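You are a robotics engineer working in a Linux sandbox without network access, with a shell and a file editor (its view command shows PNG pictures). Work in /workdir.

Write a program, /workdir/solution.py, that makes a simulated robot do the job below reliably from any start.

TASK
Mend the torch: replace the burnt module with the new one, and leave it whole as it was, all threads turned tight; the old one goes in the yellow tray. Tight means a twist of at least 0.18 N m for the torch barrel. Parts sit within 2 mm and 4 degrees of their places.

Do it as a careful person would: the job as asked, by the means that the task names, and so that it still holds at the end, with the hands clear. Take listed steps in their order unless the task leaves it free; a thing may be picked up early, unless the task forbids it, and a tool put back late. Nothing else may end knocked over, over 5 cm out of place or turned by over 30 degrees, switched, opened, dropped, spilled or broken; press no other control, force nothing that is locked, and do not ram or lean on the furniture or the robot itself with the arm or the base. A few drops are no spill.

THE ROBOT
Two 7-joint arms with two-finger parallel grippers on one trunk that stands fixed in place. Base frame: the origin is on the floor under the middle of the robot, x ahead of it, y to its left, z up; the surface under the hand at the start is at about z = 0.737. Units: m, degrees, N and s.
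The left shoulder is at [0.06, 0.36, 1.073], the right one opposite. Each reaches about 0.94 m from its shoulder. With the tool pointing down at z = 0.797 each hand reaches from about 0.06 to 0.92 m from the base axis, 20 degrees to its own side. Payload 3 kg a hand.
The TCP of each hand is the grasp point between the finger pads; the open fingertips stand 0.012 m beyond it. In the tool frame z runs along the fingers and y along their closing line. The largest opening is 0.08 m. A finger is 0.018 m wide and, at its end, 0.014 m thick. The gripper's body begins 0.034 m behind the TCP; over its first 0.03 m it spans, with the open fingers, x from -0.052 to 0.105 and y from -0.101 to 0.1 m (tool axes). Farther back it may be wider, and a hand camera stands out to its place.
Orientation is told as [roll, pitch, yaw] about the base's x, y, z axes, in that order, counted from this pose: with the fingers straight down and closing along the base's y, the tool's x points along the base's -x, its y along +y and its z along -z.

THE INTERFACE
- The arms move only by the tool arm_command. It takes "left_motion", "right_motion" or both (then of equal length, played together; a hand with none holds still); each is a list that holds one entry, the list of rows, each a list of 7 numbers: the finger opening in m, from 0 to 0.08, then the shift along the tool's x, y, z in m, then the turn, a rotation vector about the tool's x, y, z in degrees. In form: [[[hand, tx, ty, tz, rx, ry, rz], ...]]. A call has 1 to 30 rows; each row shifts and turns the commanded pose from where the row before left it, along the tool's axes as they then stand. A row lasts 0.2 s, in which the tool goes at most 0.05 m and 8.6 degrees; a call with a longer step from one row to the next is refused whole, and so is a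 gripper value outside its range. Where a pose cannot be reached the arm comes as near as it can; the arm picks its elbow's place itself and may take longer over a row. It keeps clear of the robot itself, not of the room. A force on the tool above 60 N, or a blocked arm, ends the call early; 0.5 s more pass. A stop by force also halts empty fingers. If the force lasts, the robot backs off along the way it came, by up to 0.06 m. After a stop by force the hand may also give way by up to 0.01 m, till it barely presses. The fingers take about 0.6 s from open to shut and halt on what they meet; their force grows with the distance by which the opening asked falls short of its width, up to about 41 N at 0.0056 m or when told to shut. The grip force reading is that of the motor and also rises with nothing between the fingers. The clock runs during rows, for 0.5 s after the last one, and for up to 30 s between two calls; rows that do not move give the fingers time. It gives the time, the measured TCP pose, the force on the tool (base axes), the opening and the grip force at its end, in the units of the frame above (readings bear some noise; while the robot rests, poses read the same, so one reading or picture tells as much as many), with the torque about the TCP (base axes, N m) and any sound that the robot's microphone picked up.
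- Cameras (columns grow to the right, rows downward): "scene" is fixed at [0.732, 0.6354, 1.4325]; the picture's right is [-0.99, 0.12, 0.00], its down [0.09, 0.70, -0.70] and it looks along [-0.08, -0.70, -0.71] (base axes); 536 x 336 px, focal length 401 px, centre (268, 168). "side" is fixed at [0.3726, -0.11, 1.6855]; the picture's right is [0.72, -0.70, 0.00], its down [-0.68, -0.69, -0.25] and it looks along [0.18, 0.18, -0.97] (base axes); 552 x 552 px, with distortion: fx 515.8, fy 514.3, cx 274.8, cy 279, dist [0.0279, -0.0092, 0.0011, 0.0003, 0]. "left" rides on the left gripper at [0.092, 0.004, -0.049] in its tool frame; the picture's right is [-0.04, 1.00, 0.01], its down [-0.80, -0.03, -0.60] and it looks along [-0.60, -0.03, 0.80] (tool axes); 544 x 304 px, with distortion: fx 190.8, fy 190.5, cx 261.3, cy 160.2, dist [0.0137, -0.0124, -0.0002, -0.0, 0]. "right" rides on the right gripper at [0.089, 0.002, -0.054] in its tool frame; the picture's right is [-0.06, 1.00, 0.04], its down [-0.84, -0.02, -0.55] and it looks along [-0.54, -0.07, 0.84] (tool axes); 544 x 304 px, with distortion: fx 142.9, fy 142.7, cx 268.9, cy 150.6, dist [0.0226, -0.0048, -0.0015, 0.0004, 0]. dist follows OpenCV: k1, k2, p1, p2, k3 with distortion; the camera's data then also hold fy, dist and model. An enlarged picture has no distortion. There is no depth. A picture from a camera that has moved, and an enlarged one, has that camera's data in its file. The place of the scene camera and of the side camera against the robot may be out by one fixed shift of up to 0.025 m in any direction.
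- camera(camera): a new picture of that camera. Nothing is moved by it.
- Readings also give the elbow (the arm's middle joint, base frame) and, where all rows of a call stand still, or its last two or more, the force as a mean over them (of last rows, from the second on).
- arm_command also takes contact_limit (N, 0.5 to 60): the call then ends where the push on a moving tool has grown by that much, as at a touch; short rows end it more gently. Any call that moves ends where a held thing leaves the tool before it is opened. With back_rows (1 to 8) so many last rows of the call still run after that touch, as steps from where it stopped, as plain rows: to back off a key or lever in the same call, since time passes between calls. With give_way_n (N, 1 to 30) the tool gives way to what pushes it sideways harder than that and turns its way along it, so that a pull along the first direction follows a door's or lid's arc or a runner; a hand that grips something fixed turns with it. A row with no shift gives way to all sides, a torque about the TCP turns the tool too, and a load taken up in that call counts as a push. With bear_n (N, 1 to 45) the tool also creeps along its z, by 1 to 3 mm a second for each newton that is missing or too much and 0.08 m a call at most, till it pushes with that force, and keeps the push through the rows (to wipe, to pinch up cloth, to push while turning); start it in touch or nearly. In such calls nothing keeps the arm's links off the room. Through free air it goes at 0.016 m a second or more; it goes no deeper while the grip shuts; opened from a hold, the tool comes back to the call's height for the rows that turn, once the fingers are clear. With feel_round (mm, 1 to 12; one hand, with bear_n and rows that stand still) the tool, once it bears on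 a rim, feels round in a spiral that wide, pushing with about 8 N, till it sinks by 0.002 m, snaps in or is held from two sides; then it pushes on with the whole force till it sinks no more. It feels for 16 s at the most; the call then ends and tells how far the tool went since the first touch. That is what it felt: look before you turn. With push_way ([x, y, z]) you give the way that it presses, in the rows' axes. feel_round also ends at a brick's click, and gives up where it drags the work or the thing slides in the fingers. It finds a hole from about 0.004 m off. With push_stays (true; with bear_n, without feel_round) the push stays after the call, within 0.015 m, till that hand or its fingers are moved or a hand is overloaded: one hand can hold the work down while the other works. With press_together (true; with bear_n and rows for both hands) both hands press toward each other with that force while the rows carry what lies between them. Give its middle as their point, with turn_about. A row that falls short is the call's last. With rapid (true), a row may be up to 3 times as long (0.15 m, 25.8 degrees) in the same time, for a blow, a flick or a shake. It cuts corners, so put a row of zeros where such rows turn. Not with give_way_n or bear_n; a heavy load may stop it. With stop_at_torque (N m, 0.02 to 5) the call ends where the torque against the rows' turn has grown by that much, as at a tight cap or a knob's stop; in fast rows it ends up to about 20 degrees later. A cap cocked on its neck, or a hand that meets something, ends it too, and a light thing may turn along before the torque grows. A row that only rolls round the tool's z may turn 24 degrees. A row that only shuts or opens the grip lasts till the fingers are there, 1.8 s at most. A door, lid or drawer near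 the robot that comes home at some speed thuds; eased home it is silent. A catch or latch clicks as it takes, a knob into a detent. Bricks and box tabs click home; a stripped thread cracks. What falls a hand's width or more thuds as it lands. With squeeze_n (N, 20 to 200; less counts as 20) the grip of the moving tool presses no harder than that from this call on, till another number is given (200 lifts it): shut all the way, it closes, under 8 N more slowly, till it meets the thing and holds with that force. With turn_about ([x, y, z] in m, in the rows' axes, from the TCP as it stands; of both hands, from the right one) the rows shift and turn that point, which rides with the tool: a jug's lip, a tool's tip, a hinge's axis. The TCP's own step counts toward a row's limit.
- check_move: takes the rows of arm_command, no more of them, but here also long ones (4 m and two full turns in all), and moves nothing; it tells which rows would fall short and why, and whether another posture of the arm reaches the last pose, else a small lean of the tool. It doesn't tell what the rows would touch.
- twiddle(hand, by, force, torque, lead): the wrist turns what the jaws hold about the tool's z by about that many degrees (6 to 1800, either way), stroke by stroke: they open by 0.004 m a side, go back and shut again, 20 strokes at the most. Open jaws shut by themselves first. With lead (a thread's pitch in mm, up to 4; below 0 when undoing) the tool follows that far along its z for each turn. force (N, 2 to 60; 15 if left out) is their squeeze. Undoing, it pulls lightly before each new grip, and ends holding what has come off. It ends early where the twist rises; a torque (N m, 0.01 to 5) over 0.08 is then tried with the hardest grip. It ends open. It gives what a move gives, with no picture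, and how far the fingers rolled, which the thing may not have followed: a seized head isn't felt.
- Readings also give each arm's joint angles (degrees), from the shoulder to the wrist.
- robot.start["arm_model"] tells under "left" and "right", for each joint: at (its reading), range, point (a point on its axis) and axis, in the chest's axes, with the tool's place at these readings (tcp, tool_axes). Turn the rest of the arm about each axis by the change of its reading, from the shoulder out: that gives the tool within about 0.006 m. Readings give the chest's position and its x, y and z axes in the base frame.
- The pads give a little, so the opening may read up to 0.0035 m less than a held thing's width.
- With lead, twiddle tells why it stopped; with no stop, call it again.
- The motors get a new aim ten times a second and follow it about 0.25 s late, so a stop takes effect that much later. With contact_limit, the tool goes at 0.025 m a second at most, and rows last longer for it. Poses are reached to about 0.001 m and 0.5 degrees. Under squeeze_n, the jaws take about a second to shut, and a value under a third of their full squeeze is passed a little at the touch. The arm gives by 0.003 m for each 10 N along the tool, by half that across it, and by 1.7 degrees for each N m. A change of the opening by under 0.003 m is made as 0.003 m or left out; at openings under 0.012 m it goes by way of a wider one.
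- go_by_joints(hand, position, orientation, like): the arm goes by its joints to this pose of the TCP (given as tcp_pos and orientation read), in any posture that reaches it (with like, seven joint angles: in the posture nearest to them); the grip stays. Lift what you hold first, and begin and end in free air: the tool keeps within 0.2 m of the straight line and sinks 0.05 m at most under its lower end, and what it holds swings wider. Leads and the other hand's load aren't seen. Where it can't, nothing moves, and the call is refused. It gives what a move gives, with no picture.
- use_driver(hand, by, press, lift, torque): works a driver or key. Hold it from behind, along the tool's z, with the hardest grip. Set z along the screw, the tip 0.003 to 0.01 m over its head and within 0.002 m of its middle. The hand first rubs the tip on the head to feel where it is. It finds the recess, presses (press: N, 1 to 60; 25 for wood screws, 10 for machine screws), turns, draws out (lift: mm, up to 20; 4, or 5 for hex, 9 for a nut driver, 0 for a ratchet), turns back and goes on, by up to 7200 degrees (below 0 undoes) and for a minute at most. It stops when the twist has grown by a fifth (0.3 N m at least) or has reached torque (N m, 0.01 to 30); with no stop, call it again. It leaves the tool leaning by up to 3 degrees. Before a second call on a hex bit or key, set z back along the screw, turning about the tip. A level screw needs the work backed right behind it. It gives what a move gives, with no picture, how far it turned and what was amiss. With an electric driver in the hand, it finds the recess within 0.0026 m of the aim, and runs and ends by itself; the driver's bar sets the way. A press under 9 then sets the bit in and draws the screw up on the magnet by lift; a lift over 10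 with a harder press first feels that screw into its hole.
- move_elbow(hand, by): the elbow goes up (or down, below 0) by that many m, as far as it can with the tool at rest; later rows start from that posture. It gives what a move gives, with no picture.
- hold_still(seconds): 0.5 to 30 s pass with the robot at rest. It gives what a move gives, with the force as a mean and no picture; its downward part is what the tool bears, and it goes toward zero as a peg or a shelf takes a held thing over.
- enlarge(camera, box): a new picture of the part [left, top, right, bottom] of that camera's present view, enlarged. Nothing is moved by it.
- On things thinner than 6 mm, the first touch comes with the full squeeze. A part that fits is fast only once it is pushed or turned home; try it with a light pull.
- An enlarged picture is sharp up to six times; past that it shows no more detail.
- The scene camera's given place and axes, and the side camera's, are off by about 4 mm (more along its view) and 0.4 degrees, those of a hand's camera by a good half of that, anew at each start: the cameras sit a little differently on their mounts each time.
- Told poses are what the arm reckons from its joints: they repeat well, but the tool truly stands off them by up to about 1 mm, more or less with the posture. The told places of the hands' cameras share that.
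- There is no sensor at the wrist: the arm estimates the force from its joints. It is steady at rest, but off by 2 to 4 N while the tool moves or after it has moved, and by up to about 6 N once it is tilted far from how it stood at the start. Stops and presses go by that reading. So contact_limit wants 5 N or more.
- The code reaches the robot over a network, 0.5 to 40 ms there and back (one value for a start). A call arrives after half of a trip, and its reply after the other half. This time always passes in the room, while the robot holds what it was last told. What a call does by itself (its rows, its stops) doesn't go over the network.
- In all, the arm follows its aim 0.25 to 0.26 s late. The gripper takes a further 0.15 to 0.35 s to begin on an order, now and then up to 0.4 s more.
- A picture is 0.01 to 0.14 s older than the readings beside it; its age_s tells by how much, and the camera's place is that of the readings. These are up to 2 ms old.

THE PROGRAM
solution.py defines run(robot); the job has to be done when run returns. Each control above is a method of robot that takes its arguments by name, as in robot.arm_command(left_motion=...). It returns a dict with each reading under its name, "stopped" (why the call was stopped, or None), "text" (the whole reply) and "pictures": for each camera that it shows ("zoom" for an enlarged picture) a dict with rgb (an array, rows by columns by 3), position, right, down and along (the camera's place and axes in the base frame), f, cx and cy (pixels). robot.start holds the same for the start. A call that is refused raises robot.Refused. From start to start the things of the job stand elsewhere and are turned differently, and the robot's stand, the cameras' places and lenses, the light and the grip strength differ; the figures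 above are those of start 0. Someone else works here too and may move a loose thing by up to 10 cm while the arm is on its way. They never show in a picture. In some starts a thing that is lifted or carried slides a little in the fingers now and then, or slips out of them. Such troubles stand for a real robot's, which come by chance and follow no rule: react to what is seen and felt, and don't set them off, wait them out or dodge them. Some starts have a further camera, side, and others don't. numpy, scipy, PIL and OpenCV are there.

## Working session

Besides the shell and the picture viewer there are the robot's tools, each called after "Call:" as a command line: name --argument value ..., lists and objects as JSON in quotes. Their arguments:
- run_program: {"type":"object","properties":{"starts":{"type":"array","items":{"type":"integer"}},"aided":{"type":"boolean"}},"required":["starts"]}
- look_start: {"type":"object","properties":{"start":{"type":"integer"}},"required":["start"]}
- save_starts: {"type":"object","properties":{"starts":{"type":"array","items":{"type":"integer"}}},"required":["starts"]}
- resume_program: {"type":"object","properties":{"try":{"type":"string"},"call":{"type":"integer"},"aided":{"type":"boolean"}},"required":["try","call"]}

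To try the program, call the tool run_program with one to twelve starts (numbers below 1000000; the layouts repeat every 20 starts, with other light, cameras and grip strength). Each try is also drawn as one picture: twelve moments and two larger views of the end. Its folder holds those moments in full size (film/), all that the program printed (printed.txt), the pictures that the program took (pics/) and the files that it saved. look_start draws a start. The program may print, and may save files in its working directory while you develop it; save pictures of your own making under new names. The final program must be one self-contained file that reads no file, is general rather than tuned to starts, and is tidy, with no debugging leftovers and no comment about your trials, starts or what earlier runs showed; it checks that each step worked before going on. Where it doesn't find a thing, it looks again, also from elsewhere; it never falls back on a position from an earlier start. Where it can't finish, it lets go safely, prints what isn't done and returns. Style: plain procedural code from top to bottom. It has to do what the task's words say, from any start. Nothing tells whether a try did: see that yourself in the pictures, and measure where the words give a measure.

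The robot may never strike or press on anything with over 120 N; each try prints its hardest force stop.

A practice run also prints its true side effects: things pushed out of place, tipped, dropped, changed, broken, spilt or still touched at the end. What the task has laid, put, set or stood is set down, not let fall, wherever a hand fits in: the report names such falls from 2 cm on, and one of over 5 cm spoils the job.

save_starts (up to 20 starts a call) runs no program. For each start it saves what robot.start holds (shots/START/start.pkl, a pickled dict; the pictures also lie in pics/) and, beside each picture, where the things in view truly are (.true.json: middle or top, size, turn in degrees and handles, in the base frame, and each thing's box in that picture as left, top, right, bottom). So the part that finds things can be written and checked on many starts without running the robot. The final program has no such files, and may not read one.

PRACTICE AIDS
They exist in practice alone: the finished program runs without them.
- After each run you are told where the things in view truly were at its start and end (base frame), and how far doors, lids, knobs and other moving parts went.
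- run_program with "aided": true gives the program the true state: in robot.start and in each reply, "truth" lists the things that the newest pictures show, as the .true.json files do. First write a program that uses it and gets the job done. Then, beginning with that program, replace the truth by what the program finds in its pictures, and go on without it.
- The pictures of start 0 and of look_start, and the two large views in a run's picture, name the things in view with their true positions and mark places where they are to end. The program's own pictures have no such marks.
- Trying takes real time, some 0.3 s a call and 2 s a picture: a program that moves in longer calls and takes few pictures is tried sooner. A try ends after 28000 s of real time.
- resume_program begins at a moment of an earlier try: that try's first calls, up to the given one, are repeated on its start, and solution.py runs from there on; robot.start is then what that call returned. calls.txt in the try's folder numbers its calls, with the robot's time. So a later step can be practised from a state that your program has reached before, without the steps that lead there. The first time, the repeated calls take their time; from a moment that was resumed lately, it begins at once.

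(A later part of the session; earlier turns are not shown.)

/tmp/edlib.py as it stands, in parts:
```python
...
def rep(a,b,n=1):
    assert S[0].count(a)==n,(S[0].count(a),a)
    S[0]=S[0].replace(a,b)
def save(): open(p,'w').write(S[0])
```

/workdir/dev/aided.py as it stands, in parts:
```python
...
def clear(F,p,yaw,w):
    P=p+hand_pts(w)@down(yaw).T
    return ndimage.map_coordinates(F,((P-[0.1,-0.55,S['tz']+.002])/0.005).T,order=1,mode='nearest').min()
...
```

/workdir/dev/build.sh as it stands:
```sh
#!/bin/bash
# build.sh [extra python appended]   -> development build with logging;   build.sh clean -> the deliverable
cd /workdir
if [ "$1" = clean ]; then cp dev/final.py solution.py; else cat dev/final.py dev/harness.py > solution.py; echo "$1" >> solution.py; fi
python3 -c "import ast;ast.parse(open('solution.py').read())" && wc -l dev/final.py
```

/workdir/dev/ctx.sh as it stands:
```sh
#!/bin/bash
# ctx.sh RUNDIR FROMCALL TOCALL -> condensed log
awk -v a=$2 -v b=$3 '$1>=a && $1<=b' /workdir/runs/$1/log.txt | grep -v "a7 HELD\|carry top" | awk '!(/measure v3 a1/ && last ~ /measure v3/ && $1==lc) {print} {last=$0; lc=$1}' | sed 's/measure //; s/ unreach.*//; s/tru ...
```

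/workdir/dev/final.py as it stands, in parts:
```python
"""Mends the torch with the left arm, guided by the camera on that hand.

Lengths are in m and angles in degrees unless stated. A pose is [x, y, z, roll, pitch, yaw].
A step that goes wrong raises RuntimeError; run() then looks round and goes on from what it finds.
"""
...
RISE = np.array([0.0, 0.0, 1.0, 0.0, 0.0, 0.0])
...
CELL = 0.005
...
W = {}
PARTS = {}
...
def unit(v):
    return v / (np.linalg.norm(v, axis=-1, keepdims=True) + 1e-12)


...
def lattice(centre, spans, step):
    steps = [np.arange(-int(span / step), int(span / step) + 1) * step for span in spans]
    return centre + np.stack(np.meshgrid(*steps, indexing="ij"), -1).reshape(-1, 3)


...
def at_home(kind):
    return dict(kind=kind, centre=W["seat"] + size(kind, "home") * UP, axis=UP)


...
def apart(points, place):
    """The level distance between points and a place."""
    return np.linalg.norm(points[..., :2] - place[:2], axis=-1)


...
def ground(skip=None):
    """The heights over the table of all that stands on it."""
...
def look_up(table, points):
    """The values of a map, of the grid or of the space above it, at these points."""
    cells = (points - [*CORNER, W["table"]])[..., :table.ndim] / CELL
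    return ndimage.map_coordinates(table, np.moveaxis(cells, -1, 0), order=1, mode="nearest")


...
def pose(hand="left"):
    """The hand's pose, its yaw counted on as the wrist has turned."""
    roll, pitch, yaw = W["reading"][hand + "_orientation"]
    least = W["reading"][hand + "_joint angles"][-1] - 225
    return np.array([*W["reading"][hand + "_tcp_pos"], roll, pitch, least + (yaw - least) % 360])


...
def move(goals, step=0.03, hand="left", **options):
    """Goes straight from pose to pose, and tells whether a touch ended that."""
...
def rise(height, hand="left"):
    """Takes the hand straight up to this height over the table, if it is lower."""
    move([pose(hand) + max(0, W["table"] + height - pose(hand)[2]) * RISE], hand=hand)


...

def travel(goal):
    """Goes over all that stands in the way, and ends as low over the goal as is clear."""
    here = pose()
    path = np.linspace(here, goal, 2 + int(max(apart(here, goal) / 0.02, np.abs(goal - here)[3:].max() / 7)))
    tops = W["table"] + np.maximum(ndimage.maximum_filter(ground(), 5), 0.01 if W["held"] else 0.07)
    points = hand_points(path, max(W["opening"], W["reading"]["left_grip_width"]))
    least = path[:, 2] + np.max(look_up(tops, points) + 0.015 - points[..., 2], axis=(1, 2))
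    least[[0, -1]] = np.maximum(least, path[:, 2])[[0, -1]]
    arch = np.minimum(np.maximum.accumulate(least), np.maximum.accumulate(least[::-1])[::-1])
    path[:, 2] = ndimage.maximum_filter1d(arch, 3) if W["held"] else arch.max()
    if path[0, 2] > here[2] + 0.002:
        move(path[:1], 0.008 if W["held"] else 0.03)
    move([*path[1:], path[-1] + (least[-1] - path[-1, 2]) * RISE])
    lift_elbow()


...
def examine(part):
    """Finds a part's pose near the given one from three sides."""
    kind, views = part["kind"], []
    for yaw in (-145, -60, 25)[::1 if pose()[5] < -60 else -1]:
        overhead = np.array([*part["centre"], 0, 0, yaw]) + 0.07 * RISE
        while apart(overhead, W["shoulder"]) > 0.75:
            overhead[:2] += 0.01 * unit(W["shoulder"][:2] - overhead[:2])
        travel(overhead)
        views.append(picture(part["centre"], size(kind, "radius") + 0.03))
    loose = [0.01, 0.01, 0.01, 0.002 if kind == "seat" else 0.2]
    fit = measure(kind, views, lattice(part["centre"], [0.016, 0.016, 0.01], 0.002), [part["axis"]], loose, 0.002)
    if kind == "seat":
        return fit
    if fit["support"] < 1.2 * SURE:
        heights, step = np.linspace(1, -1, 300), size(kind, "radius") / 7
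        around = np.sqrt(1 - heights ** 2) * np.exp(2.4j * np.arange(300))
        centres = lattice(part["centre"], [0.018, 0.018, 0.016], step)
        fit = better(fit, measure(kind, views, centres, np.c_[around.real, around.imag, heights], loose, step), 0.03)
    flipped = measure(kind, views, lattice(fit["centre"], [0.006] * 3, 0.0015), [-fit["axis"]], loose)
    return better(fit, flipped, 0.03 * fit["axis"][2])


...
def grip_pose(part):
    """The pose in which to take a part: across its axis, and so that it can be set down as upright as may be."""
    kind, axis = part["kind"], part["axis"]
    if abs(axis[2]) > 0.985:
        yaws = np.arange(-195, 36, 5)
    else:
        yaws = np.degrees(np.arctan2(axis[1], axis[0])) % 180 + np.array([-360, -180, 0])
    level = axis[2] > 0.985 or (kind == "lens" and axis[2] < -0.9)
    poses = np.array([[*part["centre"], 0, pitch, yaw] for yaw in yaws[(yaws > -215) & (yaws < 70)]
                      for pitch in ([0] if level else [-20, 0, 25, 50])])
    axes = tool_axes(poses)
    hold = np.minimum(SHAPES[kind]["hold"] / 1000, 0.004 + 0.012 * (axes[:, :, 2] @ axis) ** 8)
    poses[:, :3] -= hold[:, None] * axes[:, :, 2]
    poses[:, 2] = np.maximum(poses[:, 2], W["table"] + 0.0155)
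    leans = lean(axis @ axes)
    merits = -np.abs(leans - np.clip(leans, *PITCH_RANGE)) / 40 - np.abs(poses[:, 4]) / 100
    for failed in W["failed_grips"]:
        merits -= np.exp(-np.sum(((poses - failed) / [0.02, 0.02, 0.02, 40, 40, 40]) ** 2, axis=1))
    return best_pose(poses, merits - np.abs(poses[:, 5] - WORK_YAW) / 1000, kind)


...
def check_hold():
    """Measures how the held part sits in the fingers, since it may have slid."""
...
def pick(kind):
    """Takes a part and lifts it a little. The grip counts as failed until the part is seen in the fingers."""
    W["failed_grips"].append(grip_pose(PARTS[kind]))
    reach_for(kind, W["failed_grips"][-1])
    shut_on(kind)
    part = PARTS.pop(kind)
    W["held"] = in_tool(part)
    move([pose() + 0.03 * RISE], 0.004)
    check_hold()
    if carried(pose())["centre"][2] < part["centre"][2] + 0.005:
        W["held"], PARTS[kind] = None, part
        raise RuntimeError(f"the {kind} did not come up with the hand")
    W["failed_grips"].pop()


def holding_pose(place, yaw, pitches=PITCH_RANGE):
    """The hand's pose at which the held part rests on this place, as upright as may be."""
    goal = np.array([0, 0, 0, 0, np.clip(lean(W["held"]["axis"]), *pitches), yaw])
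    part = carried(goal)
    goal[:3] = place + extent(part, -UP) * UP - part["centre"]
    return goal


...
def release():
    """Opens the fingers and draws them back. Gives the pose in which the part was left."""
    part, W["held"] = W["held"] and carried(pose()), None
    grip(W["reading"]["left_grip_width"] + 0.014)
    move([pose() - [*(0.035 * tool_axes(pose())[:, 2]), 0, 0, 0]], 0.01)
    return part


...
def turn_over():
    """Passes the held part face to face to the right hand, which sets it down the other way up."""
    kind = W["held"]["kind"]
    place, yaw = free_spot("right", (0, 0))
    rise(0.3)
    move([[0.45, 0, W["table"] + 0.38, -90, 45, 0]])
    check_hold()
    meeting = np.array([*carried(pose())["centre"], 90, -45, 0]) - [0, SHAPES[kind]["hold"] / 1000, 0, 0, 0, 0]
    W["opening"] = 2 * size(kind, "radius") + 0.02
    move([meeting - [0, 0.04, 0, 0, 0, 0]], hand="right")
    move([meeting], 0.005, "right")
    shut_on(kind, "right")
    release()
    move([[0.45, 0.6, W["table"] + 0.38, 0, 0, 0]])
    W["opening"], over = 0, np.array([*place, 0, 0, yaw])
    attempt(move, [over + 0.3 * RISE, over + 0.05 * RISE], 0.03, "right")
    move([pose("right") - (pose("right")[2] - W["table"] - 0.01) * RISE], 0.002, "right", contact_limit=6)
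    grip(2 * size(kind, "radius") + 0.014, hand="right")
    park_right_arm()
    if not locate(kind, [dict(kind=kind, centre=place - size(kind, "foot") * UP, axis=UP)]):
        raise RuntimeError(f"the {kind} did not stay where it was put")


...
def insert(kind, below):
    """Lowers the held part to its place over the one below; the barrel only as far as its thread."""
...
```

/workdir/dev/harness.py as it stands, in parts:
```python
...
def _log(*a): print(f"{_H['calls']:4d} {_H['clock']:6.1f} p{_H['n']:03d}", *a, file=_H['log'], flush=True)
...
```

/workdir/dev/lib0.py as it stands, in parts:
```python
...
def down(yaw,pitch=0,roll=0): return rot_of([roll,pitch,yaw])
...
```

```bash
cd /workdir; diff dev/final.py dev/final_v7.py; cp dev/final.py dev/final_v8.py; cat dev/edlib.py
```

```text
633,634c633,634
<     """Whether a part with its middle here would be inside the case, its block or the table."""
<     return centres[..., 2] < np.where(apart(centres, W["seat"]) < 0.03, W["seat"][2] + 0.008, W["table"] + 0.002)
---
>     """Whether a part with its middle here would be inside the case or its block."""
>     return (apart(centres, W["seat"]) < 0.03) & (centres[..., 2] < W["seat"][2] + 0.008)
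873,874c873
<     strain = np.max([np.abs(apart(places, W["shoulder"] * [1, arm, 1]) - 0.56) for arm in (1, side)], axis=0)
<     merits -= (10 if hand == "left" else 100) * np.maximum(strain - 0.17, 0)
---
>     merits -= 10 * np.maximum(np.abs(apart(places, W["shoulder"] * [1, side, 1]) - 0.56) - 0.17, 0)
908,909c907,908
<     attempt(move, [over + 0.3 * RISE, over + 0.05 * RISE], 0.03, "right")
<     move([pose("right") - (pose("right")[2] - W["table"] - 0.01) * RISE], 0.002, "right", contact_limit=6)
---
>     move([over + 0.34 * RISE, over + 0.05 * RISE], hand="right")
>     move([over + 0.01 * RISE], 0.002, "right", contact_limit=6)
p='/workdir/dev/final.py'; S=[open(p).read()]
def rep(a,b,n=1):
    assert S[0].count(a)==n,(S[0].count(a),a)
    S[0]=S[0].replace(a,b)
def save(): open(p,'w').write(S[0])
```

```bash
cd /workdir; python3 - <<'E'
import sys; sys.path.insert(0,'/workdir/dev')
from edlib import *
rep('''def travel(goal):
    """Goes over all that stands in the way, and ends as low over the goal as is clear."""
    here = pose()
''','''def drawn_in(goal):
    """The pose, taken toward the shoulder if it lies so far out that the hand could not rise there."""
    inward = W["shoulder"][:2] - goal[:2]
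    return goal + np.pad(unit(inward) * max(0, np.linalg.norm(inward) - 0.75), (0, 4))


def travel(goal):
    """Goes over all that stands in the way, and ends as low over the goal as is clear."""
    here, goal = drawn_in(pose()), drawn_in(goal)
''',1)
rep('''        overhead = np.array([*part["centre"], 0, 0, yaw]) + 0.07 * RISE
        while apart(overhead, W["shoulder"]) > 0.75:
            overhead[:2] += 0.01 * unit(W["shoulder"][:2] - overhead[:2])
        travel(overhead)
''','''        travel(np.array([*part["centre"], 0, 0, yaw]) + 0.07 * RISE)
''',1)
rep('''    rise(0.3)
    move([[0.45, 0, W["table"] + 0.38, -90, 45, 0]])
''','''    move([drawn_in(pose()) + 0.25 * RISE, [0.45, 0, W["table"] + 0.38, -90, 45, 0]])
''',1)
rep('''    level = axis[2] > 0.985 or (kind == "lens" and axis[2] < -0.9)
    poses = np.array([[*part["centre"], 0, pitch, yaw] for yaw in yaws[(yaws > -215) & (yaws < 70)]
                      for pitch in ([0] if level else [-20, 0, 25, 50])])
''','''    pitches = [-20, 0, 25, 50]
    if axis[2] > 0.985 or (kind == "lens" and axis[2] < -0.9):
        pitches = [0] if apart(part["centre"], W["shoulder"]) < 0.805 else [-20]
    poses = np.array([[*part["centre"], 0, pitch, yaw] for yaw in yaws if -215 < yaw < 70 for pitch in pitches])
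''',1)
save()
E
cat > dev/p_far.py <<'E'
_ca = clear_away
_S = dict(done=False)
def clear_away(kinds):
    if not _S['done']:
        _S['done'] = True
        if W['seat'][0] > .65:
            del PARTS['optics']; PARTS.update(lens=at_home('lens'), reflector=at_home('reflector'))
            pick('lens'); turn_over(); del PARTS['lens']; raise RuntimeError('STAGED: lens turned upside down')
        kind = 'new module'
        global grip_pose
        _gp = grip_pose
        def grip_pose(part):
            s = W['shoulder']; W['shoulder'] = s - [1, 0, 0]
            try: return _gp(part)
            finally: W['shoulder'] = s
        pick(kind); grip_pose = _gp
        places = lattice(np.array([*W["seat"][:2], W["table"]]), [0.19, 0.4, 0], 0.005)
        room = look_up(CELL * ndimage.distance_transform_edt(W["bare"] & (ground() == 0)), places)
        place = places[np.argmax(np.minimum(room, .05) - 3 * np.abs(apart(places, W['shoulder']) - .83))]
        _log('FAR', place, apart(place, W['shoulder']))
        goal = holding_pose(place, -35); travel(goal); move([goal + .03 * RISE]); move([goal - .005 * RISE], .002, contact_limit=6); release()
        raise RuntimeError('STAGED: module put far')
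    _ca(kinds)
E
dev/build.sh "$(cat dev/p_far.py)"
```

```text
1180 dev/final.py
```

Call:
run_program --starts '[7,0,14]' --aided true

```text
start 7: the program ran to its end; ended at 1064 s after 647 calls; force stops 0; side effects: none; picture: runs/052_start7/film.png
truly, at the start (base frame, m): new module middle [0.644, -0.107, 0.762], turned 35.0 degrees; torch reflector middle [0.684, 0.092, 0.829], turned -97.0 degrees; torch lens middle [0.684, 0.091, 0.847], turned -97.0 degrees; torch barrel middle [0.684, 0.091, 0.824], turned -97.0 degrees; burnt module middle [0.684, 0.092, 0.809], turned -97.0 degrees; yellow tray top [0.554, -0.093, 0.751], turned 86.0 degrees; tumbler middle [0.558, 0.177, 0.793], turned 6.0 degrees; wire middle [0.652, 0.491, 0.838], turned to 0.0 degrees (shut 0.0, open 80.0); wire middle [0.655, 0.519, 0.838], turned to 0.0 degrees (shut 0.0, open 80.0); red lock peg middle [0.652, 0.463, 0.768], turned -97.0 degrees; yellow tray middle [0.554, -0.093, 0.758], turned 86.0 degrees; torch case middle [0.684, 0.091, 0.778], turned -97.0 degrees; flat brown box lid flap middle [0.629, -0.292, 0.748], turned to 0.0 degrees (shut 90.0, open 0.0); thick yellow wire middle [0.654, 0.491, 0.777], turned -97.0 degrees; wire middle [0.659, 0.546, 0.838], turned to 0.0 degrees (shut 0.0, open 80.0); flat brown box left lid wing middle [0.511, -0.369, 0.748], turned to 0.0 degrees (shut 90.0, open 0.0)
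truly, at the end (base frame, m): new module middle [0.684, 0.091, 0.809], turned 170.0 degrees; torch reflector middle [0.684, 0.091, 0.829], turned -116.0 degrees; torch lens middle [0.684, 0.091, 0.847], turned -116.0 degrees; torch barrel middle [0.684, 0.092, 0.824], turned 48.0 degrees; burnt module middle [0.554, -0.091, 0.766], turned 79.0 degrees; yellow tray top [0.554, -0.093, 0.751], turned 86.0 degrees; leaflet middle [0.851, 0.03, 0.879], turned -91.0 degrees; torch case middle [0.684, 0.092, 0.778], turned -96.0 degrees; tumbler middle [0.558, 0.177, 0.793], turned 6.0 degrees; yellow tray middle [0.554, -0.093, 0.758], turned 86.0 degrees; red bundle middle [0.487, -0.827, 0.76], turned -93.0 degrees; flat brown box left front ear middle [0.466, -0.676, 0.748], turned to -0.0 degrees (shut 90.0, open 0.0); blue bundle middle [0.482, -0.907, 0.761], turned -23.0 degrees; flat brown box inner wall middle [0.578, -0.736, 0.748], turned to 0.0 degrees (shut 90.0, open 0.0); flat brown box left side middle [0.478, -0.571, 0.748], turned to 0.0 degrees (shut 90.0, open 0.0); flat brown box wall top middle [0.58, -0.712, 0.748], turned to -0.0 degrees (shut 90.0, open 0.0)
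truly, parts that move: wire turns from 0 (shut) to 80 (open) degrees: 0 at the start, 0 to 0 on the way, 0 at the end; wire turns from 0 (shut) to 80 (open) degrees: 0 at the start, 0 to 0 on the way, 0 at the end; flat brown box lid flap turns from 90 (shut) to 0 (open) degrees: 0 at the start, 0 to 0 on the way, 0 at the end; wire turns from 0 (shut) to 80 (open) degrees: 0 at the start, 0 to 0 on the way, 0 at the end; flat brown box left lid wing turns from 90 (shut) to 0 (open) degrees: 0 at the start, 0 to 0 on the way, 0 at the end; wire turns from 0 (shut) to 80 (open) degrees: 0 at the start, 0 to 0 on the way, 0 at the end; wire turns from 0 (shut) to 80 (open) degrees: -0 at the start, -0 to -0 on the way, -0 at the end; wire turns from 0 (shut) to 80 (open) degrees: -0 at the start, -0 to -0 on the way, -0 at the end
Trouble: STAGED: lens turned upside down
Trouble: the fingers did not get round the barrel
The torch is mended and the burnt module is in the tray.

start 0: the program ran to its end; ended at 821 s after 643 calls; force stops 0; side effects: none; picture: runs/052_start0/film.png
truly, at the start (base frame, m): new module middle [0.529, -0.153, 0.751], turned -42.0 degrees; torch reflector middle [0.627, 0.13, 0.817], turned -88.0 degrees; torch lens middle [0.627, 0.13, 0.835], turned -88.0 degrees; torch barrel middle [0.627, 0.13, 0.814], turned 71.0 degrees; yellow tray top [0.636, -0.053, 0.741], turned -92.0 degrees; tumbler middle [0.553, 0.271, 0.783], turned 91.0 degrees; wire middle [0.536, 0.52, 0.829], turned to 0.0 degrees (shut 0.0, open 80.0); wire middle [0.537, 0.52, 0.805], turned to -0.0 degrees (shut 0.0, open 80.0); wire middle [0.535, 0.548, 0.829], turned to 0.0 degrees (shut 0.0, open 80.0); red lock peg middle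 [0.539, 0.492, 0.758], turned -88.0 degrees; tea jar middle [0.652, 0.528, 0.788], turned -178.0 degrees; wire middle [0.536, 0.548, 0.805], turned to -0.0 degrees (shut 0.0, open 80.0); wire middle [0.534, 0.576, 0.829], turned to 0.0 degrees (shut 0.0, open 80.0); thick yellow wire middle [0.538, 0.52, 0.767], turned -88.0 degrees; wire middle [0.535, 0.576, 0.805], turned to -0.0 degrees (shut 0.0, open 80.0); thick grey wire middle [0.537, 0.548, 0.767], turned -88.0 degrees
truly, at the end (base frame, m): new module middle [0.627, 0.13, 0.798], turned 99.0 degrees; torch reflector middle [0.627, 0.131, 0.817], turned -65.0 degrees; torch lens middle [0.626, 0.131, 0.835], turned -65.0 degrees; torch barrel middle [0.627, 0.13, 0.813], turned 125.0 degrees; burnt module middle [0.635, -0.05, 0.756], turned -69.0 degrees; yellow tray top [0.636, -0.053, 0.741], turned -92.0 degrees; torch case middle [0.627, 0.13, 0.767], turned -87.0 degrees; leaflet middle [0.844, 0.179, 0.869], turned -86.0 degrees; tumbler middle [0.553, 0.271, 0.783], turned 91.0 degrees; yellow tray middle [0.636, -0.053, 0.749], turned -92.0 degrees; flat brown box left front ear middle [0.526, -0.661, 0.738], turned to -0.0 degrees (shut 90.0, open 0.0); red bundle middle [0.569, -0.808, 0.75], turned -161.0 degrees
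truly, parts that move: wire turns from 0 (shut) to 80 (open) degrees: 0 at the start, 0 to 0 on the way, 0 at the end; wire turns from 0 (shut) to 80 (open) degrees: -0 at the start, -0 to -0 on the way, -0 at the end; wire turns from 0 (shut) to 80 (open) degrees: 0 at the start, 0 to 0 on the way, 0 at the end; wire turns from 0 (shut) to 80 (open) degrees: -0 at the start, -0 to -0 on the way, -0 at the end; wire turns from 0 (shut) to 80 (open) degrees: 0 at the start, 0 to 0 on the way, 0 at the end; wire turns from 0 (shut) to 80 (open) degrees: -0 at the start, -0 to -0 on the way, -0 at the end; wire turns from 0 (shut) to 80 (open) degrees: 0 at the start, 0 to 0 on the way, 0 at the end; flat brown box left front ear turns from 90 (shut) to 0 (open) degrees: -0 at the start, -0 to -0 on the way, -0 at the end
Trouble: STAGED: module put far
Trouble: no pose for the new module is in reach
Trouble: no pose for the new module is in reach
Trouble: the arm fell short of its goal
Trouble: the arm fell short of its goal
Trouble: the fingers did not get round the new module
Trouble: the arm fell short of its goal
The torch is mended and the burnt module is in the tray.

start 14: the program ran to its end; ended at 2276 s after 1282 calls; force stops 0; side effects: none; picture: runs/052_start14/film.png
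truly, at the start (base frame, m): new module middle [0.552, -0.092, 0.746], turned -45.0 degrees; torch reflector middle [0.534, 0.093, 0.807], turned -87.0 degrees; torch lens middle [0.534, 0.093, 0.823], turned -87.0 degrees; torch barrel middle [0.534, 0.093, 0.803], turned -87.0 degrees; yellow tray top [0.48, -0.084, 0.737], turned 83.0 degrees; green tea tin middle [0.556, 0.253, 0.788], turned -172.0 degrees; wire middle [0.445, 0.48, 0.828], turned to -0.0 degrees (shut 0.0, open 80.0); wire middle [0.444, 0.48, 0.803], turned to -0.0 degrees (shut 0.0, open 80.0); wire middle [0.443, 0.509, 0.828], turned to -0.0 degrees (shut 0.0, open 80.0); wire middle [0.443, 0.509, 0.803], turned to -0.0 degrees (shut 0.0, open 80.0); red lock peg middle [0.443, 0.451, 0.755], turned -87.0 degrees; wire middle [0.442, 0.539, 0.828], turned to -0.0 degrees (shut 0.0, open 80.0); thick yellow wire middle [0.443, 0.48, 0.765], turned -87.0 degrees; wire middle [0.441, 0.539, 0.803], turned to -0.0 degrees (shut 0.0, open 80.0); thick grey wire middle [0.442, 0.509, 0.765], turned -87.0 degrees; wire middle [0.441, 0.568, 0.828], turned to -0.0 degrees (shut 0.0, open 80.0)
truly, at the end (base frame, m): new module middle [0.663, -0.207, 0.746], turned 100.0 degrees; torch reflector middle [0.414, 0.253, 0.746], turned -107.0 degrees; torch lens middle [0.414, 0.252, 0.762], turned -107.0 degrees; torch barrel middle [0.414, 0.112, 0.762], turned -42.0 degrees; burnt module middle [0.352, -0.021, 0.747], turned 63.0 degrees; yellow tray top [0.48, -0.107, 0.737], turned 92.0 degrees; yellow tray middle [0.48, -0.107, 0.744], turned 92.0 degrees; torch case middle [0.534, 0.093, 0.761], turned -87.0 degrees; flat brown box left front ear middle [0.441, -0.699, 0.735], turned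 to -0.0 degrees (shut 90.0, open 0.0); red bundle middle [0.485, -0.845, 0.745], turned -83.0 degrees; flat brown box left side middle [0.436, -0.594, 0.735], turned to 0.0 degrees (shut 90.0, open 0.0); flat brown box inner wall middle [0.561, -0.741, 0.735], turned to 0.0 degrees (shut 90.0, open 0.0); flat brown box wall top middle [0.559, -0.717, 0.735], turned to -0.0 degrees (shut 90.0, open 0.0); blue bundle middle [0.493, -0.925, 0.746], turned -13.0 degrees; flat brown box front wall middle [0.558, -0.692, 0.735], turned to -0.0 degrees (shut 90.0, open 0.0)
truly, parts that move: wire turns from 0 (shut) to 80 (open) degrees: -0 at the start, -0 to -0 on the way, -0 at the end; wire turns from 0 (shut) to 80 (open) degrees: -0 at the start, -0 to -0 on the way, -0 at the end; wire turns from 0 (shut) to 80 (open) degrees: -0 at the start, -0 to -0 on the way, -0 at the end; wire turns from 0 (shut) to 80 (open) degrees: -0 at the start, -0 to -0 on the way, -0 at the end; wire turns from 0 (shut) to 80 (open) degrees: -0 at the start, -0 to -0 on the way, -0 at the end; wire turns from 0 (shut) to 80 (open) degrees: -0 at the start, -0 to -0 on the way, -0 at the end; wire turns from 0 (shut) to 80 (open) degrees: -0 at the start, -0 to -0 on the way, -0 at the end; flat brown box left front ear turns from 90 (shut) to 0 (open) degrees: -0 at the start, -0 to -0 on the way, -0 at the end
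Trouble: STAGED: module put far
Trouble: stopped in row 9 (left hand): the held thing left the tool; the comman
Trouble: the burnt module was not found
Trouble: the burnt module was not found
Trouble: the burnt module was not found
Trouble: the burnt module was not found
Trouble: the burnt module was not found
Trouble: the burnt module was not found
Trouble: the burnt module was not found
Trouble: stopped in row 1 (left hand): the held thing left the tool; the comman
Not done: the torch is not closed tight over the new module.
Not done: the new module was not seen in its place.
Not done: the optics was not seen in its place.
Not done: the burnt module was not seen in the tray.
```

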